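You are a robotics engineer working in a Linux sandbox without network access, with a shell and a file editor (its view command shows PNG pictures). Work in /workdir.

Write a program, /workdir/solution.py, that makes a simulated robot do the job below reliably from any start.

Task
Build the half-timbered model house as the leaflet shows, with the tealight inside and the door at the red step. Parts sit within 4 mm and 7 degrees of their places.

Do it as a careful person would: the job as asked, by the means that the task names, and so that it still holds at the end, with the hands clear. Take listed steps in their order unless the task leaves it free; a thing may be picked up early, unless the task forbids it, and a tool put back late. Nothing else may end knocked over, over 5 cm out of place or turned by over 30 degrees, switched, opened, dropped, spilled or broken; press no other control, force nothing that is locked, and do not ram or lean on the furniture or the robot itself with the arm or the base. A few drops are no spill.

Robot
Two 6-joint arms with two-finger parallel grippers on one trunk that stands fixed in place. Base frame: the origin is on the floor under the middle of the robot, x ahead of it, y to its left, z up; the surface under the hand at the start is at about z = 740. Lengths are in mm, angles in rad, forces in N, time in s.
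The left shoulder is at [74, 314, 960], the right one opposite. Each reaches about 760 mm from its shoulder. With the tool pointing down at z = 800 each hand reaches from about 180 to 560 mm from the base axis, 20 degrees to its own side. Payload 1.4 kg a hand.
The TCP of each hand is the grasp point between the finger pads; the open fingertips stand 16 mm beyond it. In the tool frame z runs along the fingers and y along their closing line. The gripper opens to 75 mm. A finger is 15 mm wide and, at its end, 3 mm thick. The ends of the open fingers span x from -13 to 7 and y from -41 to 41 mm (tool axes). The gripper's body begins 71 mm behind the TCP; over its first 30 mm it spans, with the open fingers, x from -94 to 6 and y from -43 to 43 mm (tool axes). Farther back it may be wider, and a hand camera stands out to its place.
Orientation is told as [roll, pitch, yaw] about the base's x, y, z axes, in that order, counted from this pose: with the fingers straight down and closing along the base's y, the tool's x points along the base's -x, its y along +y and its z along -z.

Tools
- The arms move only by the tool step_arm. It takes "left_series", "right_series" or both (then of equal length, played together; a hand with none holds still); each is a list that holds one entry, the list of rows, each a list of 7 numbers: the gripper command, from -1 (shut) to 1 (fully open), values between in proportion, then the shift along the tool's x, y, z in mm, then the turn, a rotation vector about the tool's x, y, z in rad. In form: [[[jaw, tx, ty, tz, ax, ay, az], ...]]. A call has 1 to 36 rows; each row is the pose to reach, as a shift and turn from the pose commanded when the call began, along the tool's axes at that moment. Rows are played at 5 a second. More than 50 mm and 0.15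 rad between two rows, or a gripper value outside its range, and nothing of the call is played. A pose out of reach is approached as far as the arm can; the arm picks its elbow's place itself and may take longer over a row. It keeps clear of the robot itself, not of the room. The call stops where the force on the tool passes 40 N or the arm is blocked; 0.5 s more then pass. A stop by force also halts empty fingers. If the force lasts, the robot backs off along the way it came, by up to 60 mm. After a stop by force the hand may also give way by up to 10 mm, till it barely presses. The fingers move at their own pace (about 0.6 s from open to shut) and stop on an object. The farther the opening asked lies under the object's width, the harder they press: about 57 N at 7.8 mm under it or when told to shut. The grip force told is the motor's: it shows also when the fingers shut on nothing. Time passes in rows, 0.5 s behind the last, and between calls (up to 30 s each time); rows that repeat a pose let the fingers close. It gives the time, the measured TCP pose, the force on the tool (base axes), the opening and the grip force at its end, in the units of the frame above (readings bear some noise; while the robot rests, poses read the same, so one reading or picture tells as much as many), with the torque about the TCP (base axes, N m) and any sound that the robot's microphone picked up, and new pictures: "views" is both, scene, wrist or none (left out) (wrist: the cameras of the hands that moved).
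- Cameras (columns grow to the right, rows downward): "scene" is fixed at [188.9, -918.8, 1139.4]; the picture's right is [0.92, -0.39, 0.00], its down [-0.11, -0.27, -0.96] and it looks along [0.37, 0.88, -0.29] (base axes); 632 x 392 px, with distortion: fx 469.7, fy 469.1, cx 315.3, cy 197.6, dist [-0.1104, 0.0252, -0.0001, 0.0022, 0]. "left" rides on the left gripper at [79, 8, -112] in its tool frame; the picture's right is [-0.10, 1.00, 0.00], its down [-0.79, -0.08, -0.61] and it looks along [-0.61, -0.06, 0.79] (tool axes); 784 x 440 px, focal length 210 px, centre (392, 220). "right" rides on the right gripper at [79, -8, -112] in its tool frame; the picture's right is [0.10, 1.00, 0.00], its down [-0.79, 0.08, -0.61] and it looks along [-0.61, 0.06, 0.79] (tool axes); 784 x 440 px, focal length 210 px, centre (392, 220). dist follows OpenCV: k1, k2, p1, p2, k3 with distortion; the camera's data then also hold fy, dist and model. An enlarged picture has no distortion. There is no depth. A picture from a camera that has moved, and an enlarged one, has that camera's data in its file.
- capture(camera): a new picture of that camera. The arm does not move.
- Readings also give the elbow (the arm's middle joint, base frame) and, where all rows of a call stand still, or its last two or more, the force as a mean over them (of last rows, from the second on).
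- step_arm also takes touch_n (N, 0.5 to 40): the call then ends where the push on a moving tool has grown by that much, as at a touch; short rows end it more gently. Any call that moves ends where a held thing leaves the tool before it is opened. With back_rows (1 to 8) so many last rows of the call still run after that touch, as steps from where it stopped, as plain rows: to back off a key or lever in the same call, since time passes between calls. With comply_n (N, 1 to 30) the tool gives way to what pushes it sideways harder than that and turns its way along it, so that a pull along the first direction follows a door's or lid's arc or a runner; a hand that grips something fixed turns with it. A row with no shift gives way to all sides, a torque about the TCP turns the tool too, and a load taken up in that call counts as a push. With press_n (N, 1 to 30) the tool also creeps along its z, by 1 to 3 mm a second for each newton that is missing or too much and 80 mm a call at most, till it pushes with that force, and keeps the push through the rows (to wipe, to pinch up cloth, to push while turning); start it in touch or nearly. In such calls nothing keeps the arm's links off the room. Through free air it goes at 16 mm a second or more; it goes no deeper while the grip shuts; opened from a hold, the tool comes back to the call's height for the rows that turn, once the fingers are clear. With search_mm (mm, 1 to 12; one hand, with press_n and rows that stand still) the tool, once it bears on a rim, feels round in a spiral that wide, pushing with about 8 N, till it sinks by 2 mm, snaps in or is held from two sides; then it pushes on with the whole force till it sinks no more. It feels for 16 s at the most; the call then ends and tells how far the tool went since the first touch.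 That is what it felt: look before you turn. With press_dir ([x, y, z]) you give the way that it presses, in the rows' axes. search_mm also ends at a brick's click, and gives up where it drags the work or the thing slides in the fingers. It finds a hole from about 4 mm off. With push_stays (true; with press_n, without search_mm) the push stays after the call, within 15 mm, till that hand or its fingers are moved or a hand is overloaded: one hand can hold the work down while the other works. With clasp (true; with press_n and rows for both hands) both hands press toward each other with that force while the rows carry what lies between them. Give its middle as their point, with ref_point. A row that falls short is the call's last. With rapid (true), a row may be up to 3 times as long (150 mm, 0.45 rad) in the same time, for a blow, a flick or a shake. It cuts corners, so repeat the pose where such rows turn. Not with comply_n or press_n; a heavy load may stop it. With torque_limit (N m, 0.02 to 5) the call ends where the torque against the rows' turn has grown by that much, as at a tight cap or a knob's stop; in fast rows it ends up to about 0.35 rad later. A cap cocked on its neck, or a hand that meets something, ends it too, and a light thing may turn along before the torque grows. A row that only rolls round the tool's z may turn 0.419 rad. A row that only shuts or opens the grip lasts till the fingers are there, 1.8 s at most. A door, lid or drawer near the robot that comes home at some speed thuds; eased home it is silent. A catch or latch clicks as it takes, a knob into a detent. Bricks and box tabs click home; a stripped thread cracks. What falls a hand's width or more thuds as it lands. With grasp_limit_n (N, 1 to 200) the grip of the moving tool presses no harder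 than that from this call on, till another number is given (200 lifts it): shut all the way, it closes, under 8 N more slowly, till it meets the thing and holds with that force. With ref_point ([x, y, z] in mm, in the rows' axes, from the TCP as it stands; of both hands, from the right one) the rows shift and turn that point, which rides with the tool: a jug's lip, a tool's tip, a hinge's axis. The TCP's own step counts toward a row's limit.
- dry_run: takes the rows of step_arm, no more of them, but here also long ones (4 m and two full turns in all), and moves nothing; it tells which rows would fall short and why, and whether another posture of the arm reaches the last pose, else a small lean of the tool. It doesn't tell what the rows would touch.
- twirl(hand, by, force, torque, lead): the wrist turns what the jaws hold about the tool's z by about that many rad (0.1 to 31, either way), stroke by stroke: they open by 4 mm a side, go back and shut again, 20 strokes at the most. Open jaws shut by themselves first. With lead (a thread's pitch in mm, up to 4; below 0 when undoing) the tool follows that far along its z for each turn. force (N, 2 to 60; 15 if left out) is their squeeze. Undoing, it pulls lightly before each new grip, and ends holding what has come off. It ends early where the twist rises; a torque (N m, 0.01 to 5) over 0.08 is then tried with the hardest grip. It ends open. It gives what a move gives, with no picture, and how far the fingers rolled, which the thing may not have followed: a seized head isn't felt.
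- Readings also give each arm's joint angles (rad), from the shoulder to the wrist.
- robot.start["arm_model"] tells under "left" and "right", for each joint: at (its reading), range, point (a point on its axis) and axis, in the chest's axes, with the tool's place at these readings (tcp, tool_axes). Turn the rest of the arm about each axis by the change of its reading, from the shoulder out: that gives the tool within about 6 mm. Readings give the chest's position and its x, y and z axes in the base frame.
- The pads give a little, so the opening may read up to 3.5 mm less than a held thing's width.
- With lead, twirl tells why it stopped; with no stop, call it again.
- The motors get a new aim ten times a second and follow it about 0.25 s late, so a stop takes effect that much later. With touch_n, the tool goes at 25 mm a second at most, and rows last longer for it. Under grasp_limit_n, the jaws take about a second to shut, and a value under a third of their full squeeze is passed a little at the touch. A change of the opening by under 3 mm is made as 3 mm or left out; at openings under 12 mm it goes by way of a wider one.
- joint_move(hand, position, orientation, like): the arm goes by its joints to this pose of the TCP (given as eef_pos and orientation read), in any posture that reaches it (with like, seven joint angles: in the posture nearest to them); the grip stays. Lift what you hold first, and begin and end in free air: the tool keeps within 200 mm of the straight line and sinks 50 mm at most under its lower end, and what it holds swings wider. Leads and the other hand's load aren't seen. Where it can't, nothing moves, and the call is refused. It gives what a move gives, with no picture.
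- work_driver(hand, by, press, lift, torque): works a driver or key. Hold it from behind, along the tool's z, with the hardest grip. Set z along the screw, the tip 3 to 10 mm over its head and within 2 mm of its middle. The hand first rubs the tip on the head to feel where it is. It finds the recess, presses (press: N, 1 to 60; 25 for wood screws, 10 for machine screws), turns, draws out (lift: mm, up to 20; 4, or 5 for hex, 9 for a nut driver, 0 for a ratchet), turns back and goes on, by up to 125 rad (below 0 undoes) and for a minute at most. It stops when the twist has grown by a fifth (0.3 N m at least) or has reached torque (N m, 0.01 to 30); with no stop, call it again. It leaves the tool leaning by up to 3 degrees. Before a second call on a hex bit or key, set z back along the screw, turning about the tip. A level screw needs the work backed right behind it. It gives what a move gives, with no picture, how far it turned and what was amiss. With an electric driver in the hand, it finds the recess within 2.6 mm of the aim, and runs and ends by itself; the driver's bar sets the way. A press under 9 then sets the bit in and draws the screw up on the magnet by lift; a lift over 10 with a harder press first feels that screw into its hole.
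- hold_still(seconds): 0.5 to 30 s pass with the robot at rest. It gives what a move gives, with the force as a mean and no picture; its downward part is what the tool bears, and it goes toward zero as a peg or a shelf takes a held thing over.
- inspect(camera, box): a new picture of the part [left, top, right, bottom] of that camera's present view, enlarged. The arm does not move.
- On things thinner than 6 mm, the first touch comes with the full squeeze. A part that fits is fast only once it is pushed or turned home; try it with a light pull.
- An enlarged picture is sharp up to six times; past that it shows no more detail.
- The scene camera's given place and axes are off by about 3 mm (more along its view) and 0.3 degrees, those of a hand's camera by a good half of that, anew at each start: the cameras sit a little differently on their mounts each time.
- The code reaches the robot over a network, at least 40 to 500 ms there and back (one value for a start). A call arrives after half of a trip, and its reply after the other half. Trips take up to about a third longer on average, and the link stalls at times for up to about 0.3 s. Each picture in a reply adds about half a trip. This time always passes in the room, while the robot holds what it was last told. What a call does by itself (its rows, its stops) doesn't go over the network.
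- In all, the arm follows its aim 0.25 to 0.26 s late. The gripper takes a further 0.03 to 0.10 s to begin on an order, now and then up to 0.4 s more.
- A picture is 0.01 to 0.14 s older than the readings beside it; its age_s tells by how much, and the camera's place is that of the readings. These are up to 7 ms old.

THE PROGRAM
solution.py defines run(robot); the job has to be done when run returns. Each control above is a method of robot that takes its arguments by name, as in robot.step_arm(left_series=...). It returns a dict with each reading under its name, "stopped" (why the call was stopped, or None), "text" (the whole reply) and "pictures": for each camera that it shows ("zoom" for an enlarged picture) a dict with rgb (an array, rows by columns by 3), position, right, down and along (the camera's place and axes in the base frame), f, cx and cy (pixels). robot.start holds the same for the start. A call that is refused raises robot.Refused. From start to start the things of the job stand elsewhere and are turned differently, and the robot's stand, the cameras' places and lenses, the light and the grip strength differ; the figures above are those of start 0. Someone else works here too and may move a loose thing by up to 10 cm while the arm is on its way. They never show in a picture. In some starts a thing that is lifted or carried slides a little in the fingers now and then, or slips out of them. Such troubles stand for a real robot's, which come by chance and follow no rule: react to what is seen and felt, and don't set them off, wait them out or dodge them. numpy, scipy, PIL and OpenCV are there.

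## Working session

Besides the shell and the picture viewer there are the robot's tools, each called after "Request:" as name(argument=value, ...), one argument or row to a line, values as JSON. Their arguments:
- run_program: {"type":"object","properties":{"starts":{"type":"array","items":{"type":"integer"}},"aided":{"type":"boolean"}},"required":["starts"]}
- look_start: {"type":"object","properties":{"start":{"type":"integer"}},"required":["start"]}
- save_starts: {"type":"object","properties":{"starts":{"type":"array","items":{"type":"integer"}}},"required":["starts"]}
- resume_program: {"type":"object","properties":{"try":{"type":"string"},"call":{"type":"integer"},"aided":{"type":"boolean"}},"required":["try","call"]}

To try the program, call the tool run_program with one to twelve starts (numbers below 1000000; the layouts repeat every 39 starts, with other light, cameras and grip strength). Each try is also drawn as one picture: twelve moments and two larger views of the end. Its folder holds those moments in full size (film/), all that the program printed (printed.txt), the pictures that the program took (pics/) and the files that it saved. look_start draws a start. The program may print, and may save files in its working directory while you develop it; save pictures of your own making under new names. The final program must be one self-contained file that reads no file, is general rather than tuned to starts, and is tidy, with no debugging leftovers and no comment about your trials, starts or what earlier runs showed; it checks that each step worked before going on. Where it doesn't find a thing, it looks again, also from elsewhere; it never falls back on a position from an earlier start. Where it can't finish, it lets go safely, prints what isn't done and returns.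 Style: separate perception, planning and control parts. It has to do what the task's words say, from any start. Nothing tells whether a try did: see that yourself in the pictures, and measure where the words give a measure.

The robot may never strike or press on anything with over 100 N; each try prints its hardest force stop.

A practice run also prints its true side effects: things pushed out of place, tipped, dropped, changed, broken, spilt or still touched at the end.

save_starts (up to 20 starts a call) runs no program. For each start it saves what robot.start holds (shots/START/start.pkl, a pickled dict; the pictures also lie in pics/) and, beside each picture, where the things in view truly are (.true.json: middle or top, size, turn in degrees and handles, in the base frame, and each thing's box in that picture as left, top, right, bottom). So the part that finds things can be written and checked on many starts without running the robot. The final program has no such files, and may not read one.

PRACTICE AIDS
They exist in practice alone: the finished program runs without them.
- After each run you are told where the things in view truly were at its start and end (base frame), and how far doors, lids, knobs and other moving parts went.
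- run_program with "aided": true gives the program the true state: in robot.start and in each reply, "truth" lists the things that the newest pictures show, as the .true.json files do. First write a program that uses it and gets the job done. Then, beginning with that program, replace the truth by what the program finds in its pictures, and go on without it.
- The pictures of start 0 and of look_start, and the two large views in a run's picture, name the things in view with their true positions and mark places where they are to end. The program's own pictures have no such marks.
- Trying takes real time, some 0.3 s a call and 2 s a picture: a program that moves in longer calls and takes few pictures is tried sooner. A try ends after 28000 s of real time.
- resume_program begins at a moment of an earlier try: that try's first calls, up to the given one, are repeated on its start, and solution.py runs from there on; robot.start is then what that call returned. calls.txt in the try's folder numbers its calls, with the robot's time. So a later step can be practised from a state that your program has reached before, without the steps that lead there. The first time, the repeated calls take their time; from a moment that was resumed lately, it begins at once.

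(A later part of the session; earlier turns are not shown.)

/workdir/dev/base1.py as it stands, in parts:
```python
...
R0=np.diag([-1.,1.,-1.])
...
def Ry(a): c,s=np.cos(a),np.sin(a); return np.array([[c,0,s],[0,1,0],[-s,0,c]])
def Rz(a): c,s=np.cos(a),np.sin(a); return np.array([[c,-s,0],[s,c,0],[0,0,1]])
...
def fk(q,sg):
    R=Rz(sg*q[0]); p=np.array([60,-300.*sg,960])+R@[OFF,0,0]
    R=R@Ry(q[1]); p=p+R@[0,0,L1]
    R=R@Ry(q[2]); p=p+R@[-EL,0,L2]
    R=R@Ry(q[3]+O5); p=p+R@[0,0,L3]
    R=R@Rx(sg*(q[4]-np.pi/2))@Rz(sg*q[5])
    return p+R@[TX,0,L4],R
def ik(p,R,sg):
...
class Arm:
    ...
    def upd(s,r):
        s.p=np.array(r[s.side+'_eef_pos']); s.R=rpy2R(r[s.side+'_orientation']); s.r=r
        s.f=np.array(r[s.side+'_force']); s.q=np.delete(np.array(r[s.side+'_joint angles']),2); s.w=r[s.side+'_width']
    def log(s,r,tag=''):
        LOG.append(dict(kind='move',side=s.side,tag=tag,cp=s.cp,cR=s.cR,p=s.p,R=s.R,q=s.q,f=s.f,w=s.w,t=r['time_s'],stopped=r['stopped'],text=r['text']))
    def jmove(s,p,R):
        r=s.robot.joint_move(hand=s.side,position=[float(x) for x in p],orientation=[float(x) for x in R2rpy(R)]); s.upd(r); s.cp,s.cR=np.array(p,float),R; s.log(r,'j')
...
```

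Request:
run_program(
  starts=[0,1,2,3,4,5,6,7,8,9,10,11],
)

```text
start 0: the program ran to its end; ended at 9 s after 8 calls; force stops 0; side effects: none; picture: runs/010_start0/film.png
truly, at the start (base frame, mm): house plinth middle [392.0, 59.0, 754.0], turned 152.0 degrees; electric tealight middle [650.0, 225.0, 756.0], turned -153.0 degrees; corner post middle [348.0, 504.0, 803.0], turned 2.0 degrees; corner post middle [400.0, 505.0, 803.0], turned -88.0 degrees; corner post middle [452.0, 507.0, 803.0], turned 2.0 degrees; corner post middle [350.0, 452.0, 803.0], turned -88.0 degrees; wall post middle [402.0, 453.0, 797.0], turned 2.0 degrees; wall post middle [454.0, 455.0, 797.0], turned -88.0 degrees; door panel middle [422.0, 366.0, 783.0], turned -100.0 degrees; window panel middle [404.0, 260.0, 783.0], turned -100.0 degrees; plaster panel middle [468.0, 359.0, 783.0], turned -100.0 degrees; plaster panel middle [450.0, 252.0, 783.0], turned -100.0 degrees; brick panel middle [513.0, 351.0, 783.0], turned -100.0 degrees; brick panel middle [495.0, 245.0, 783.0], turned -100.0 degrees; timber frame middle [444.0, -175.0, 747.0], turned -105.0 degrees; house gable middle [415.0, -346.0, 777.0], turned 125.0 degrees
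truly, at the end (base frame, mm): house plinth middle [392.0, 59.0, 754.0], turned 152.0 degrees; electric tealight middle [650.0, 225.0, 756.0], turned -153.0 degrees; corner post middle [348.0, 504.0, 803.0], turned 2.0 degrees; corner post middle [400.0, 505.0, 803.0], turned -88.0 degrees; corner post middle [452.0, 507.0, 803.0], turned 2.0 degrees; corner post middle [350.0, 452.0, 803.0], turned -88.0 degrees; wall post middle [402.0, 453.0, 797.0], turned 2.0 degrees; wall post middle [454.0, 455.0, 797.0], turned -88.0 degrees; door panel middle [422.0, 366.0, 783.0], turned -100.0 degrees; window panel middle [404.0, 260.0, 783.0], turned -100.0 degrees; plaster panel middle [468.0, 359.0, 783.0], turned -100.0 degrees; plaster panel middle [450.0, 252.0, 783.0], turned -100.0 degrees; brick panel middle [513.0, 351.0, 783.0], turned -100.0 degrees; brick panel middle [495.0, 245.0, 783.0], turned -100.0 degrees; timber frame middle [444.0, -175.0, 747.0], turned -105.0 degrees; house gable middle [415.0, -346.0, 777.0], turned 125.0 degrees

start 1: the program ran to its end; ended at 8 s after 8 calls; force stops 0; side effects: none; picture: runs/010_start1/film.png
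truly, at the start (base frame, mm): house plinth middle [468.0, 72.0, 754.0], turned -84.0 degrees; electric tealight middle [673.0, 76.0, 756.0], turned -119.0 degrees; corner post middle [361.0, 526.0, 803.0], turned -1.0 degrees; corner post middle [413.0, 525.0, 803.0], turned -91.0 degrees; corner post middle [465.0, 525.0, 803.0], turned -1.0 degrees; corner post middle [360.0, 474.0, 803.0], turned -91.0 degrees; wall post middle [412.0, 473.0, 797.0], turned -1.0 degrees; wall post middle [464.0, 473.0, 797.0], turned -91.0 degrees; door panel middle [373.0, 369.0, 783.0], turned -96.0 degrees; window panel middle [363.0, 262.0, 783.0], turned -96.0 degrees; plaster panel middle [419.0, 365.0, 783.0], turned -96.0 degrees; plaster panel middle [408.0, 257.0, 783.0], turned -96.0 degrees; brick panel middle [465.0, 360.0, 783.0], turned -96.0 degrees; brick panel middle [454.0, 253.0, 783.0], turned -96.0 degrees; timber frame middle [268.0, -121.0, 747.0], turned -6.0 degrees; house gable middle [387.0, -313.0, 777.0], turned 90.0 degrees
truly, at the end (base frame, mm): house plinth middle [468.0, 72.0, 754.0], turned -84.0 degrees; electric tealight middle [673.0, 76.0, 756.0], turned -119.0 degrees; corner post middle [361.0, 526.0, 803.0], turned -1.0 degrees; corner post middle [413.0, 525.0, 803.0], turned -91.0 degrees; corner post middle [465.0, 525.0, 803.0], turned -1.0 degrees; corner post middle [360.0, 474.0, 803.0], turned -91.0 degrees; wall post middle [412.0, 473.0, 797.0], turned -1.0 degrees; wall post middle [464.0, 473.0, 797.0], turned -91.0 degrees; door panel middle [373.0, 369.0, 783.0], turned -96.0 degrees; window panel middle [363.0, 262.0, 783.0], turned -96.0 degrees; plaster panel middle [419.0, 365.0, 783.0], turned -96.0 degrees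; plaster panel middle [408.0, 257.0, 783.0], turned -96.0 degrees; brick panel middle [465.0, 360.0, 783.0], turned -96.0 degrees; brick panel middle [454.0, 253.0, 783.0], turned -96.0 degrees; timber frame middle [268.0, -121.0, 747.0], turned -6.0 degrees; house gable middle [387.0, -313.0, 777.0], turned 90.0 degrees

start 2: the program ran to its end; ended at 7 s after 8 calls; force stops 0; side effects: none; picture: runs/010_start2/film.png
truly, at the start (base frame, mm): house plinth middle [451.0, 59.0, 754.0], turned -31.0 degrees; electric tealight middle [651.0, 208.0, 756.0], turned -125.0 degrees; corner post middle [443.0, 518.0, 803.0], turned -3.0 degrees; corner post middle [495.0, 515.0, 803.0], turned -93.0 degrees; corner post middle [547.0, 513.0, 803.0], turned -3.0 degrees; corner post middle [440.0, 466.0, 803.0], turned -93.0 degrees; wall post middle [492.0, 463.0, 797.0], turned -3.0 degrees; wall post middle [544.0, 461.0, 797.0], turned -93.0 degrees; door panel middle [455.0, 362.0, 783.0], turned -86.0 degrees; window panel middle [462.0, 254.0, 783.0], turned -86.0 degrees; plaster panel middle [501.0, 365.0, 783.0], turned -86.0 degrees; plaster panel middle [508.0, 257.0, 783.0], turned -86.0 degrees; brick panel middle [547.0, 368.0, 783.0], turned -86.0 degrees; brick panel middle [554.0, 260.0, 783.0], turned -86.0 degrees; timber frame middle [477.0, -200.0, 747.0], turned -126.0 degrees; house gable middle [435.0, -397.0, 777.0], turned -106.0 degrees
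truly, at the end (base frame, mm): house plinth middle [451.0, 59.0, 754.0], turned -31.0 degrees; electric tealight middle [651.0, 208.0, 756.0], turned -125.0 degrees; corner post middle [443.0, 518.0, 803.0], turned -3.0 degrees; corner post middle [495.0, 515.0, 803.0], turned -93.0 degrees; corner post middle [547.0, 513.0, 803.0], turned -3.0 degrees; corner post middle [440.0, 466.0, 803.0], turned -93.0 degrees; wall post middle [492.0, 463.0, 797.0], turned -3.0 degrees; wall post middle [544.0, 461.0, 797.0], turned -93.0 degrees; door panel middle [455.0, 362.0, 783.0], turned -86.0 degrees; window panel middle [462.0, 254.0, 783.0], turned -86.0 degrees; plaster panel middle [501.0, 365.0, 783.0], turned -86.0 degrees; plaster panel middle [508.0, 257.0, 783.0], turned -86.0 degrees; brick panel middle [547.0, 368.0, 783.0], turned -86.0 degrees; brick panel middle [554.0, 260.0, 783.0], turned -86.0 degrees; timber frame middle [477.0, -200.0, 747.0], turned -126.0 degrees; house gable middle [435.0, -397.0, 777.0], turned -106.0 degrees

start 3: the program ran to its end; ended at 8 s after 8 calls; force stops 0; side effects: none; picture: runs/010_start3/film.png
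truly, at the start (base frame, mm): house plinth middle [420.0, 5.0, 754.0], turned -84.0 degrees; electric tealight middle [670.0, 74.0, 756.0], turned -133.0 degrees; corner post middle [281.0, 412.0, 803.0], turned -16.0 degrees; corner post middle [331.0, 398.0, 803.0], turned -106.0 degrees; corner post middle [381.0, 384.0, 803.0], turned -16.0 degrees; corner post middle [267.0, 362.0, 803.0], turned -106.0 degrees; wall post middle [317.0, 348.0, 797.0], turned -16.0 degrees; wall post middle [367.0, 334.0, 797.0], turned -106.0 degrees; door panel middle [454.0, 294.0, 783.0], turned -92.0 degrees; window panel middle [451.0, 186.0, 783.0], turned -92.0 degrees; plaster panel middle [500.0, 293.0, 783.0], turned -92.0 degrees; plaster panel middle [497.0, 185.0, 783.0], turned -92.0 degrees; brick panel middle [546.0, 291.0, 783.0], turned -92.0 degrees; brick panel middle [543.0, 183.0, 783.0], turned -92.0 degrees; timber frame middle [418.0, -215.0, 747.0], turned 33.0 degrees; house gable middle [391.0, -388.0, 777.0], turned -44.0 degrees
truly, at the end (base frame, mm): house plinth middle [420.0, 5.0, 754.0], turned -84.0 degrees; electric tealight middle [670.0, 74.0, 756.0], turned -133.0 degrees; corner post middle [281.0, 412.0, 803.0], turned -16.0 degrees; corner post middle [331.0, 398.0, 803.0], turned -106.0 degrees; corner post middle [381.0, 384.0, 803.0], turned -16.0 degrees; corner post middle [267.0, 362.0, 803.0], turned -106.0 degrees; wall post middle [317.0, 348.0, 797.0], turned -16.0 degrees; wall post middle [367.0, 334.0, 797.0], turned -106.0 degrees; door panel middle [454.0, 294.0, 783.0], turned -92.0 degrees; window panel middle [451.0, 186.0, 783.0], turned -92.0 degrees; plaster panel middle [500.0, 293.0, 783.0], turned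 -92.0 degrees; plaster panel middle [497.0, 185.0, 783.0], turned -92.0 degrees; brick panel middle [546.0, 291.0, 783.0], turned -92.0 degrees; brick panel middle [543.0, 183.0, 783.0], turned -92.0 degrees; timber frame middle [418.0, -215.0, 747.0], turned 33.0 degrees; house gable middle [391.0, -388.0, 777.0], turned -44.0 degrees

start 4: the program ran to its end; ended at 7 s after 8 calls; force stops 0; side effects: none; picture: runs/010_start4/film.png
truly, at the start (base frame, mm): house plinth middle [459.0, -28.0, 754.0], turned -86.0 degrees; electric tealight middle [637.0, 145.0, 756.0], turned -167.0 degrees; corner post middle [305.0, 341.0, 803.0], turned -9.0 degrees; corner post middle [356.0, 333.0, 803.0], turned -99.0 degrees; corner post middle [407.0, 326.0, 803.0], turned -9.0 degrees; corner post middle [297.0, 290.0, 803.0], turned -99.0 degrees; wall post middle [348.0, 282.0, 797.0], turned -9.0 degrees; wall post middle [399.0, 274.0, 797.0], turned -99.0 degrees; door panel middle [475.0, 254.0, 783.0], turned -89.0 degrees; window panel middle [476.0, 146.0, 783.0], turned -89.0 degrees; plaster panel middle [521.0, 254.0, 783.0], turned -89.0 degrees; plaster panel middle [522.0, 146.0, 783.0], turned -89.0 degrees; brick panel middle [567.0, 255.0, 783.0], turned -89.0 degrees; brick panel middle [568.0, 147.0, 783.0], turned -89.0 degrees; timber frame middle [483.0, -271.0, 747.0], turned -72.0 degrees; house gable middle [314.0, -503.0, 777.0], turned -26.0 degrees
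truly, at the end (base frame, mm): house plinth middle [459.0, -28.0, 754.0], turned -86.0 degrees; electric tealight middle [637.0, 145.0, 756.0], turned -167.0 degrees; corner post middle [305.0, 341.0, 803.0], turned -9.0 degrees; corner post middle [356.0, 333.0, 803.0], turned -99.0 degrees; corner post middle [407.0, 326.0, 803.0], turned -9.0 degrees; corner post middle [297.0, 290.0, 803.0], turned -99.0 degrees; wall post middle [348.0, 282.0, 797.0], turned -9.0 degrees; wall post middle [399.0, 274.0, 797.0], turned -99.0 degrees; door panel middle [475.0, 254.0, 783.0], turned -89.0 degrees; window panel middle [476.0, 146.0, 783.0], turned -89.0 degrees; plaster panel middle [521.0, 254.0, 783.0], turned -89.0 degrees; plaster panel middle [522.0, 146.0, 783.0], turned -89.0 degrees; brick panel middle [567.0, 255.0, 783.0], turned -89.0 degrees; brick panel middle [568.0, 147.0, 783.0], turned -89.0 degrees; timber frame middle [483.0, -271.0, 747.0], turned -72.0 degrees; house gable middle [314.0, -503.0, 777.0], turned -26.0 degrees

start 5: the program ran to its end; ended at 9 s after 8 calls; force stops 0; side effects: none; picture: runs/010_start5/film.png
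truly, at the start (base frame, mm): house plinth middle [353.0, 11.0, 754.0], turned 72.0 degrees; electric tealight middle [500.0, 72.0, 756.0], turned -165.0 degrees; corner post middle [275.0, 458.0, 803.0], turned -11.0 degrees; corner post middle [325.0, 448.0, 803.0], turned -101.0 degrees; corner post middle [376.0, 438.0, 803.0], turned -11.0 degrees; corner post middle [264.0, 407.0, 803.0], turned -101.0 degrees; wall post middle [315.0, 397.0, 797.0], turned -11.0 degrees; wall post middle [366.0, 387.0, 797.0], turned -101.0 degrees; door panel middle [445.0, 313.0, 783.0], turned -92.0 degrees; window panel middle [442.0, 205.0, 783.0], turned -92.0 degrees; plaster panel middle [491.0, 312.0, 783.0], turned -92.0 degrees; plaster panel middle [488.0, 204.0, 783.0], turned -92.0 degrees; brick panel middle [537.0, 310.0, 783.0], turned -92.0 degrees; brick panel middle [534.0, 202.0, 783.0], turned -92.0 degrees; timber frame middle [340.0, -253.0, 747.0], turned -14.0 degrees; house gable middle [444.0, -388.0, 777.0], turned -93.0 degrees
truly, at the end (base frame, mm): house plinth middle [353.0, 11.0, 754.0], turned 72.0 degrees; electric tealight middle [500.0, 72.0, 756.0], turned -165.0 degrees; corner post middle [275.0, 458.0, 803.0], turned -11.0 degrees; corner post middle [325.0, 448.0, 803.0], turned -101.0 degrees; corner post middle [376.0, 438.0, 803.0], turned -11.0 degrees; corner post middle [264.0, 407.0, 803.0], turned -101.0 degrees; wall post middle [315.0, 397.0, 797.0], turned -11.0 degrees; wall post middle [366.0, 387.0, 797.0], turned -101.0 degrees; door panel middle [445.0, 313.0, 783.0], turned -92.0 degrees; window panel middle [442.0, 205.0, 783.0], turned -92.0 degrees; plaster panel middle [491.0, 312.0, 783.0], turned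 -92.0 degrees; plaster panel middle [488.0, 204.0, 783.0], turned -92.0 degrees; brick panel middle [537.0, 310.0, 783.0], turned -92.0 degrees; brick panel middle [534.0, 202.0, 783.0], turned -92.0 degrees; timber frame middle [340.0, -253.0, 747.0], turned -14.0 degrees; house gable middle [444.0, -388.0, 777.0], turned -93.0 degrees

start 6: the program ran to its end; ended at 8 s after 8 calls; force stops 0; side effects: none; picture: runs/010_start6/film.png
truly, at the start (base frame, mm): house plinth middle [436.0, 19.0, 754.0], turned -95.0 degrees; electric tealight middle [681.0, 3.0, 756.0], turned -149.0 degrees; corner post middle [323.0, 472.0, 803.0], turned -4.0 degrees; corner post middle [374.0, 469.0, 803.0], turned -94.0 degrees; corner post middle [426.0, 465.0, 803.0], turned -4.0 degrees; corner post middle [319.0, 421.0, 803.0], turned -94.0 degrees; wall post middle [371.0, 417.0, 797.0], turned -4.0 degrees; wall post middle [422.0, 413.0, 797.0], turned -94.0 degrees; door panel middle [430.0, 317.0, 783.0], turned -88.0 degrees; window panel middle [434.0, 209.0, 783.0], turned -88.0 degrees; plaster panel middle [476.0, 319.0, 783.0], turned -88.0 degrees; plaster panel middle [480.0, 211.0, 783.0], turned -88.0 degrees; brick panel middle [522.0, 321.0, 783.0], turned -88.0 degrees; brick panel middle [526.0, 213.0, 783.0], turned -88.0 degrees; timber frame middle [306.0, -185.0, 747.0], turned 8.0 degrees; house gable middle [358.0, -366.0, 777.0], turned 25.0 degrees
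truly, at the end (base frame, mm): house plinth middle [436.0, 19.0, 754.0], turned -95.0 degrees; electric tealight middle [681.0, 3.0, 756.0], turned -149.0 degrees; corner post middle [323.0, 472.0, 803.0], turned -4.0 degrees; corner post middle [374.0, 469.0, 803.0], turned -94.0 degrees; corner post middle [426.0, 465.0, 803.0], turned -4.0 degrees; corner post middle [319.0, 421.0, 803.0], turned -94.0 degrees; wall post middle [371.0, 417.0, 797.0], turned -4.0 degrees; wall post middle [422.0, 413.0, 797.0], turned -94.0 degrees; door panel middle [430.0, 317.0, 783.0], turned -88.0 degrees; window panel middle [434.0, 209.0, 783.0], turned -88.0 degrees; plaster panel middle [476.0, 319.0, 783.0], turned -88.0 degrees; plaster panel middle [480.0, 211.0, 783.0], turned -88.0 degrees; brick panel middle [522.0, 321.0, 783.0], turned -88.0 degrees; brick panel middle [526.0, 213.0, 783.0], turned -88.0 degrees; timber frame middle [306.0, -185.0, 747.0], turned 8.0 degrees; house gable middle [358.0, -366.0, 777.0], turned 25.0 degrees

start 7: the program ran to its end; ended at 9 s after 8 calls; force stops 0; side effects: none; picture: runs/010_start7/film.png
truly, at the start (base frame, mm): house plinth middle [436.0, -87.0, 754.0], turned 26.0 degrees; electric tealight middle [668.0, -28.0, 756.0], turned 111.0 degrees; corner post middle [348.0, 378.0, 803.0], turned -9.0 degrees; corner post middle [400.0, 370.0, 803.0], turned -99.0 degrees; corner post middle [451.0, 362.0, 803.0], turned -9.0 degrees; corner post middle [340.0, 327.0, 803.0], turned -99.0 degrees; wall post middle [391.0, 319.0, 797.0], turned -9.0 degrees; wall post middle [442.0, 310.0, 797.0], turned -99.0 degrees; door panel middle [465.0, 202.0, 783.0], turned -93.0 degrees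; window panel middle [459.0, 94.0, 783.0], turned -93.0 degrees; plaster panel middle [511.0, 199.0, 783.0], turned -93.0 degrees; plaster panel middle [505.0, 92.0, 783.0], turned -93.0 degrees; brick panel middle [557.0, 197.0, 783.0], turned -93.0 degrees; brick panel middle [551.0, 89.0, 783.0], turned -93.0 degrees; timber frame middle [317.0, -319.0, 747.0], turned 60.0 degrees; house gable middle [619.0, -368.0, 777.0], turned 9.0 degrees
truly, at the end (base frame, mm): house plinth middle [436.0, -87.0, 754.0], turned 26.0 degrees; electric tealight middle [668.0, -28.0, 756.0], turned 111.0 degrees; corner post middle [348.0, 378.0, 803.0], turned -9.0 degrees; corner post middle [400.0, 370.0, 803.0], turned -99.0 degrees; corner post middle [451.0, 362.0, 803.0], turned -9.0 degrees; corner post middle [340.0, 327.0, 803.0], turned -99.0 degrees; wall post middle [391.0, 319.0, 797.0], turned -9.0 degrees; wall post middle [442.0, 310.0, 797.0], turned -99.0 degrees; door panel middle [465.0, 202.0, 783.0], turned -93.0 degrees; window panel middle [459.0, 94.0, 783.0], turned -93.0 degrees; plaster panel middle [511.0, 199.0, 783.0], turned -93.0 degrees; plaster panel middle [505.0, 92.0, 783.0], turned -93.0 degrees; brick panel middle [557.0, 197.0, 783.0], turned -93.0 degrees; brick panel middle [551.0, 89.0, 783.0], turned -93.0 degrees; timber frame middle [317.0, -319.0, 747.0], turned 60.0 degrees; house gable middle [619.0, -368.0, 777.0], turned 9.0 degrees

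start 8: the program ran to its end; ended at 6 s after 8 calls; force stops 0; side effects: none; picture: runs/010_start8/film.png
truly, at the start (base frame, mm): house plinth middle [379.0, -22.0, 754.0], turned 16.0 degrees; electric tealight middle [646.0, -2.0, 756.0], turned 66.0 degrees; corner post middle [421.0, 437.0, 803.0], turned -15.0 degrees; corner post middle [471.0, 424.0, 803.0], turned -105.0 degrees; corner post middle [522.0, 410.0, 803.0], turned -15.0 degrees; corner post middle [408.0, 387.0, 803.0], turned -105.0 degrees; wall post middle [458.0, 373.0, 797.0], turned -15.0 degrees; wall post middle [508.0, 360.0, 797.0], turned -105.0 degrees; door panel middle [424.0, 260.0, 783.0], turned -85.0 degrees; window panel middle [434.0, 152.0, 783.0], turned -85.0 degrees; plaster panel middle [470.0, 264.0, 783.0], turned -85.0 degrees; plaster panel middle [480.0, 156.0, 783.0], turned -85.0 degrees; brick panel middle [516.0, 268.0, 783.0], turned -85.0 degrees; brick panel middle [525.0, 160.0, 783.0], turned -85.0 degrees; timber frame middle [364.0, -269.0, 747.0], turned -158.0 degrees; house gable middle [368.0, -398.0, 777.0], turned -101.0 degrees
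truly, at the end (base frame, mm): house plinth middle [379.0, -22.0, 754.0], turned 16.0 degrees; electric tealight middle [646.0, -2.0, 756.0], turned 66.0 degrees; corner post middle [421.0, 437.0, 803.0], turned -15.0 degrees; corner post middle [471.0, 424.0, 803.0], turned -105.0 degrees; corner post middle [522.0, 410.0, 803.0], turned -15.0 degrees; corner post middle [408.0, 387.0, 803.0], turned -105.0 degrees; wall post middle [458.0, 373.0, 797.0], turned -15.0 degrees; wall post middle [508.0, 360.0, 797.0], turned -105.0 degrees; door panel middle [424.0, 260.0, 783.0], turned -85.0 degrees; window panel middle [434.0, 152.0, 783.0], turned -85.0 degrees; plaster panel middle [470.0, 264.0, 783.0], turned -85.0 degrees; plaster panel middle [480.0, 156.0, 783.0], turned -85.0 degrees; brick panel middle [516.0, 268.0, 783.0], turned -85.0 degrees; brick panel middle [525.0, 160.0, 783.0], turned -85.0 degrees; timber frame middle [364.0, -269.0, 747.0], turned -158.0 degrees; house gable middle [368.0, -398.0, 777.0], turned -101.0 degrees

start 9: the program ran to its end; ended at 6 s after 8 calls; force stops 0; side effects: none; picture: runs/010_start9/film.png
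truly, at the start (base frame, mm): house plinth middle [431.0, 122.0, 754.0], turned -8.0 degrees; corner post middle [399.0, 570.0, 803.0], turned -14.0 degrees; corner post middle [449.0, 558.0, 803.0], turned -104.0 degrees; corner post middle [500.0, 545.0, 803.0], turned -14.0 degrees; corner post middle [386.0, 520.0, 803.0], turned -104.0 degrees; wall post middle [437.0, 507.0, 797.0], turned -14.0 degrees; wall post middle [487.0, 495.0, 797.0], turned -104.0 degrees; door panel middle [441.0, 394.0, 783.0], turned -85.0 degrees; window panel middle [450.0, 286.0, 783.0], turned -85.0 degrees; plaster panel middle [487.0, 398.0, 783.0], turned -85.0 degrees; plaster panel middle [496.0, 290.0, 783.0], turned -85.0 degrees; brick panel middle [533.0, 402.0, 783.0], turned -85.0 degrees; brick panel middle [542.0, 294.0, 783.0], turned -85.0 degrees; timber frame middle [444.0, -172.0, 747.0], turned -81.0 degrees; house gable middle [731.0, -113.0, 777.0], turned -2.0 degrees; house gable middle [543.0, -391.0, 777.0], turned -9.0 degrees
truly, at the end (base frame, mm): house plinth middle [431.0, 122.0, 754.0], turned -8.0 degrees; electric tealight middle [663.0, 247.0, 756.0], turned 86.0 degrees; corner post middle [399.0, 570.0, 803.0], turned -14.0 degrees; corner post middle [449.0, 558.0, 803.0], turned -104.0 degrees; corner post middle [500.0, 545.0, 803.0], turned -14.0 degrees; corner post middle [386.0, 520.0, 803.0], turned -104.0 degrees; wall post middle [437.0, 507.0, 797.0], turned -14.0 degrees; wall post middle [487.0, 495.0, 797.0], turned -104.0 degrees; door panel middle [441.0, 394.0, 783.0], turned -85.0 degrees; window panel middle [450.0, 286.0, 783.0], turned -85.0 degrees; plaster panel middle [487.0, 398.0, 783.0], turned -85.0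 degrees; plaster panel middle [496.0, 290.0, 783.0], turned -85.0 degrees; brick panel middle [533.0, 402.0, 783.0], turned -85.0 degrees; brick panel middle [542.0, 294.0, 783.0], turned -85.0 degrees; timber frame middle [444.0, -172.0, 747.0], turned -81.0 degrees; house gable middle [731.0, -113.0, 777.0], turned -2.0 degrees

start 10: the program ran to its end; ended at 8 s after 8 calls; force stops 0; side effects: none; picture: runs/010_start10/film.png
truly, at the start (base frame, mm): house plinth middle [456.0, -92.0, 754.0], turned -95.0 degrees; electric tealight middle [578.0, 175.0, 756.0], turned 9.0 degrees; corner post middle [374.0, 419.0, 803.0], turned -34.0 degrees; corner post middle [417.0, 390.0, 803.0], turned -124.0 degrees; corner post middle [460.0, 360.0, 803.0], turned -34.0 degrees; corner post middle [344.0, 376.0, 803.0], turned -124.0 degrees; wall post middle [387.0, 346.0, 797.0], turned -34.0 degrees; wall post middle [431.0, 317.0, 797.0], turned -124.0 degrees; door panel middle [350.0, 201.0, 783.0], turned -85.0 degrees; window panel middle [358.0, 93.0, 783.0], turned -85.0 degrees; plaster panel middle [395.0, 204.0, 783.0], turned -85.0 degrees; plaster panel middle [404.0, 97.0, 783.0], turned -85.0 degrees; brick panel middle [441.0, 208.0, 783.0], turned -85.0 degrees; brick panel middle [450.0, 100.0, 783.0], turned -85.0 degrees; timber frame middle [261.0, -276.0, 747.0], turned 130.0 degrees; house gable middle [481.0, -445.0, 777.0], turned -88.0 degrees
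truly, at the end (base frame, mm): house plinth middle [456.0, -92.0, 754.0], turned -95.0 degrees; electric tealight middle [578.0, 175.0, 756.0], turned 9.0 degrees; corner post middle [374.0, 419.0, 803.0], turned -34.0 degrees; corner post middle [417.0, 390.0, 803.0], turned -124.0 degrees; corner post middle [460.0, 360.0, 803.0], turned -34.0 degrees; corner post middle [344.0, 376.0, 803.0], turned -124.0 degrees; wall post middle [387.0, 346.0, 797.0], turned -34.0 degrees; wall post middle [431.0, 317.0, 797.0], turned -124.0 degrees; door panel middle [350.0, 201.0, 783.0], turned -85.0 degrees; window panel middle [358.0, 93.0, 783.0], turned -85.0 degrees; plaster panel middle [395.0, 204.0, 783.0], turned -85.0 degrees; plaster panel middle [404.0, 97.0, 783.0], turned -85.0 degrees; brick panel middle [441.0, 208.0, 783.0], turned -85.0 degrees; brick panel middle [450.0, 100.0, 783.0], turned -85.0 degrees; timber frame middle [261.0, -276.0, 747.0], turned 130.0 degrees; house gable middle [481.0, -445.0, 777.0], turned -88.0 degrees

start 11: the program ran to its end; ended at 8 s after 8 calls; force stops 0; side effects: none; picture: runs/010_start11/film.png
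truly, at the start (base frame, mm): house plinth middle [371.0, -46.0, 754.0], turned 108.0 degrees; electric tealight middle [519.0, 38.0, 756.0], turned 5.0 degrees; corner post middle [394.0, 405.0, 803.0], turned 14.0 degrees; corner post middle [445.0, 418.0, 803.0], turned -76.0 degrees; corner post middle [495.0, 430.0, 803.0], turned 14.0 degrees; corner post middle [407.0, 355.0, 803.0], turned -76.0 degrees; wall post middle [457.0, 367.0, 797.0], turned 14.0 degrees; wall post middle [508.0, 380.0, 797.0], turned -76.0 degrees; door panel middle [449.0, 260.0, 783.0], turned -88.0 degrees; window panel middle [452.0, 152.0, 783.0], turned -88.0 degrees; plaster panel middle [495.0, 262.0, 783.0], turned -88.0 degrees; plaster panel middle [498.0, 154.0, 783.0], turned -88.0 degrees; brick panel middle [541.0, 263.0, 783.0], turned -88.0 degrees; brick panel middle [544.0, 155.0, 783.0], turned -88.0 degrees; timber frame middle [505.0, -270.0, 747.0], turned -90.0 degrees; house gable middle [360.0, -335.0, 777.0], turned -139.0 degrees
truly, at the end (base frame, mm): house plinth middle [371.0, -46.0, 754.0], turned 108.0 degrees; electric tealight middle [519.0, 38.0, 756.0], turned 5.0 degrees; corner post middle [394.0, 405.0, 803.0], turned 14.0 degrees; corner post middle [445.0, 418.0, 803.0], turned -76.0 degrees; corner post middle [495.0, 430.0, 803.0], turned 14.0 degrees; corner post middle [407.0, 355.0, 803.0], turned -76.0 degrees; wall post middle [457.0, 367.0, 797.0], turned 14.0 degrees; wall post middle [508.0, 380.0, 797.0], turned -76.0 degrees; door panel middle [449.0, 260.0, 783.0], turned -88.0 degrees; window panel middle [452.0, 152.0, 783.0], turned -88.0 degrees; plaster panel middle [495.0, 262.0, 783.0], turned -88.0 degrees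; plaster panel middle [498.0, 154.0, 783.0], turned -88.0 degrees; brick panel middle [541.0, 263.0, 783.0], turned -88.0 degrees; brick panel middle [544.0, 155.0, 783.0], turned -88.0 degrees; timber frame middle [505.0, -270.0, 747.0], turned -90.0 degrees; house gable middle [360.0, -335.0, 777.0], turned -139.0 degrees
```

```bash
cd /workdir; ls runs/010_start0 runs/010_start0/pics; python3 - <<'E'
import pickle,cv2,numpy as np
ims=[]
for s in (0,4,9):
    L=pickle.load(open(f'runs/010_start{s}/log.pkl','rb'))
    P=[l for l in L if l['kind']=='pic' and l['tag']=='zoom']
    # order: left near, right near, left far, right far
    I=[cv2.resize(np.ascontiguousarray(p['pic']['rgb'][::-1,::-1,::-1]),None,fx=.6,fy=.6,interpolation=cv2.INTER_AREA) for p in P]
    ims.append(np.hstack([np.vstack([I[2],I[0]]),np.vstack([I[3],I[1]])]))
    print(P[0]['pic']['rgb'].shape,P[0]['pic']['f'])
cv2.imwrite('v/m.png',np.vstack([np.hstack(ims[:2]),np.hstack([ims[2],ims[2]*0])]))
E
```

```text
runs/010_start0:
calls.txt
film
film.png
log.pkl
pics
printed.txt
solution.py

runs/010_start0/pics:
000_left.json
000_left.png
000_right.json
000_right.png
000_scene.json
000_scene.png
002_zoom.json
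002_zoom.png
003_zoom.json
003_zoom.png
004_left.json
004_left.png
005_right.json
005_right.png
008_zoom.json
008_zoom.png
009_zoom.json
009_zoom.png
(440, 784, 3) 342.4
(440, 784, 3) 342.4
(440, 784, 3) 342.4
```

View /workdir/v/m.png

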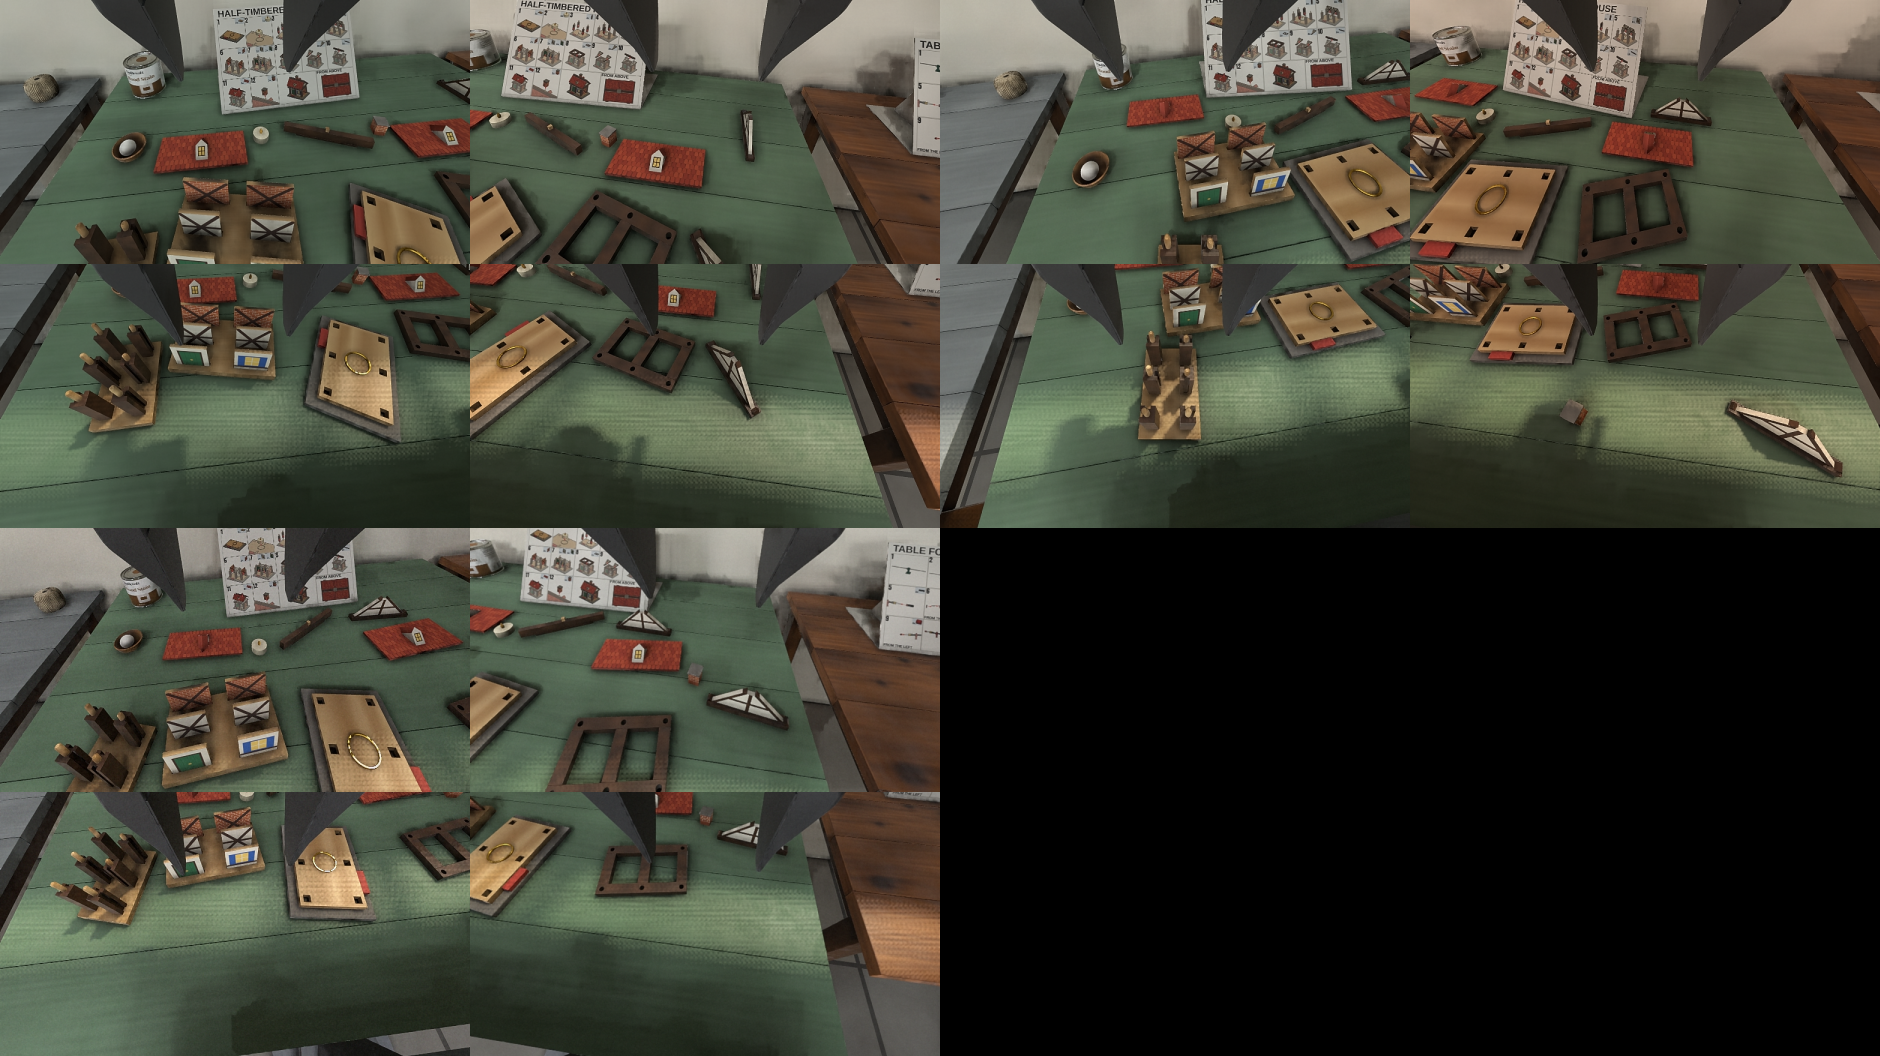

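```bash
cd /workdir; cat dev/base1.py > solution.py; cat >> solution.py <<'E'

BAND=np.array([6,16,13,8,10,8])*1e-3
def run(robot):
    rng=np.random.default_rng(1)
    arms=[Arm(robot,'left'),Arm(robot,'right')]
    base={}
    for a,(x,y,z,lean,yaw) in zip(arms,((420,120,930,0,0.6),(520,-250,900,25,0.1))):
        R=Rz(yaw)@Ry(-np.radians(lean))@R0; base[a.side]=ik(np.array([x,y,z]),R,a.sg); print(base[a.side])
        a.jmove([x,y,z],R)
    out=[]
    def send(seqs,tag,tg):
        rows={}
        for a in arms:
            ps=[fk(q,a.sg) for q in seqs[a.side]]
            rows[a.side+'_series']=[[[1.0,*map(float,a.cR.T@(p-a.cp)),*map(float,Rot.from_matrix(a.cR.T@R).as_rotvec())] for p,R in ps]]
            a.cp,a.cR=ps[-1]
        r=robot.step_arm(**rows)
        for a in arms:
            q0=a.q; a.upd(r)
            out.append(dict(side=a.side,tag=tag,target=tg[a.side],seq=np.array(seqs[a.side]),q0=q0,q=a.q,p=a.p,R=a.R,f=a.f,m=np.array(r[a.side+'_moment']),t=r['time_s'],stopped=r['stopped']))
    plans={'A':[0,0],'B':None,'C':[2.2,-2,1.8,-1.6,1.4,-1.2,1,0],'D':[1.8,1.8,-1.5,-1.5,1.2,1.2,-1,-1,0],'E':[-2,-2,1,1],'F':[3.5,-3.2,2.9,-2.6,2.3,-2,1.7,-1.4,1.1,0]}
    for tag,plan in plans.items():
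        for k in range(12):
            tg={a.side:base[a.side]+rng.normal(size=6)*.005 for a in arms}
            seqs={}
            for a in arms:
                t=tg[a.side]
                seqs[a.side]=[t+BAND*np.sign(t-a.q)]*2 if plan is None else [t+BAND*g*np.array([1,1,-1,1,1,1]) for g in plan]
            send(seqs,tag,tg)
    # slow ramp up and down in all joints, with a reading at each step
    for k,g in enumerate(list(np.arange(0,3.1,.2))+list(np.arange(2.8,-3.1,-.2))):
        tg={a.side:base[a.side]+BAND*g*np.array([1,1,-1,1,1,1]) for a in arms}
        send({s:[t] for s,t in tg.items()},'ramp',tg)
    pickle.dump(out,open('log.pkl','wb'))
E
```

```text
(no output)
```

Request:
run_program(
  starts=[0,5],
)

```text
start 0: the program ran to its end; ended at 193 s after 120 calls; force stops 0; side effects: none; picture: runs/011_start0/film.png
truly, at the start (base frame, mm): house plinth middle [392.0, 59.0, 754.0], turned 152.0 degrees; electric tealight middle [650.0, 225.0, 756.0], turned -153.0 degrees; corner post middle [348.0, 504.0, 803.0], turned 2.0 degrees; corner post middle [400.0, 505.0, 803.0], turned -88.0 degrees; corner post middle [452.0, 507.0, 803.0], turned 2.0 degrees; corner post middle [350.0, 452.0, 803.0], turned -88.0 degrees; wall post middle [402.0, 453.0, 797.0], turned 2.0 degrees; wall post middle [454.0, 455.0, 797.0], turned -88.0 degrees; door panel middle [422.0, 366.0, 783.0], turned -100.0 degrees; window panel middle [404.0, 260.0, 783.0], turned -100.0 degrees; plaster panel middle [468.0, 359.0, 783.0], turned -100.0 degrees; plaster panel middle [450.0, 252.0, 783.0], turned -100.0 degrees; brick panel middle [513.0, 351.0, 783.0], turned -100.0 degrees; brick panel middle [495.0, 245.0, 783.0],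 turned -100.0 degrees; timber frame middle [444.0, -175.0, 747.0], turned -105.0 degrees; house gable middle [415.0, -346.0, 777.0], turned 125.0 degrees
truly, at the end (base frame, mm): house plinth middle [392.0, 59.0, 754.0], turned 152.0 degrees; electric tealight middle [650.0, 225.0, 756.0], turned -153.0 degrees; corner post middle [348.0, 504.0, 803.0], turned 2.0 degrees; corner post middle [400.0, 505.0, 803.0], turned -88.0 degrees; corner post middle [452.0, 507.0, 803.0], turned 2.0 degrees; corner post middle [350.0, 452.0, 803.0], turned -88.0 degrees; wall post middle [402.0, 453.0, 797.0], turned 2.0 degrees; wall post middle [454.0, 455.0, 797.0], turned -88.0 degrees; door panel middle [422.0, 366.0, 783.0], turned -100.0 degrees; window panel middle [404.0, 260.0, 783.0], turned -100.0 degrees; plaster panel middle [468.0, 359.0, 783.0], turned -100.0 degrees; plaster panel middle [450.0, 252.0, 783.0], turned -100.0 degrees; brick panel middle [513.0, 351.0, 783.0], turned -100.0 degrees; brick panel middle [495.0, 245.0, 783.0], turned -100.0 degrees; timber frame middle [444.0, -175.0, 747.0], turned -105.0 degrees; house gable middle [415.0, -346.0, 777.0], turned 125.0 degrees
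[0.3731541  0.62005497 1.20897345 1.30676423 1.57079633 0.9731541 ]
[0.10885658 0.53244981 1.48240097 0.68462458 1.57453924 0.00802682]

start 5: the program ran to its end; ended at 195 s after 120 calls; force stops 0; side effects: none; picture: runs/011_start5/film.png
truly, at the start (base frame, mm): house plinth middle [353.0, 11.0, 754.0], turned 72.0 degrees; electric tealight middle [500.0, 72.0, 756.0], turned -165.0 degrees; corner post middle [275.0, 458.0, 803.0], turned -11.0 degrees; corner post middle [325.0, 448.0, 803.0], turned -101.0 degrees; corner post middle [376.0, 438.0, 803.0], turned -11.0 degrees; corner post middle [264.0, 407.0, 803.0], turned -101.0 degrees; wall post middle [315.0, 397.0, 797.0], turned -11.0 degrees; wall post middle [366.0, 387.0, 797.0], turned -101.0 degrees; door panel middle [445.0, 313.0, 783.0], turned -92.0 degrees; window panel middle [442.0, 205.0, 783.0], turned -92.0 degrees; plaster panel middle [491.0, 312.0, 783.0], turned -92.0 degrees; plaster panel middle [488.0, 204.0, 783.0], turned -92.0 degrees; brick panel middle [537.0, 310.0, 783.0], turned -92.0 degrees; brick panel middle [534.0, 202.0, 783.0], turned -92.0 degrees; timber frame middle [340.0, -253.0, 747.0], turned -14.0 degrees; house gable middle [444.0, -388.0, 777.0], turned -93.0 degrees
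truly, at the end (base frame, mm): house plinth middle [353.0, 11.0, 754.0], turned 72.0 degrees; electric tealight middle [500.0, 72.0, 756.0], turned -165.0 degrees; corner post middle [275.0, 458.0, 803.0], turned -11.0 degrees; corner post middle [325.0, 448.0, 803.0], turned -101.0 degrees; corner post middle [376.0, 438.0, 803.0], turned -11.0 degrees; corner post middle [264.0, 407.0, 803.0], turned -101.0 degrees; wall post middle [315.0, 397.0, 797.0], turned -11.0 degrees; wall post middle [366.0, 387.0, 797.0], turned -101.0 degrees; door panel middle [445.0, 313.0, 783.0], turned -92.0 degrees; window panel middle [442.0, 205.0, 783.0], turned -92.0 degrees; plaster panel middle [491.0, 312.0, 783.0], turned -92.0 degrees; plaster panel middle [488.0, 204.0, 783.0], turned -92.0 degrees; brick panel middle [537.0, 310.0, 783.0], turned -92.0 degrees; brick panel middle [534.0, 202.0, 783.0], turned -92.0 degrees; timber frame middle [340.0, -253.0, 747.0], turned -14.0 degrees; house gable middle [444.0, -388.0, 777.0], turned -93.0 degrees
[0.3731541  0.62005497 1.20897345 1.30676423 1.57079633 0.9731541 ]
[0.10885658 0.53244981 1.48240097 0.68462458 1.57453924 0.00802682]
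```

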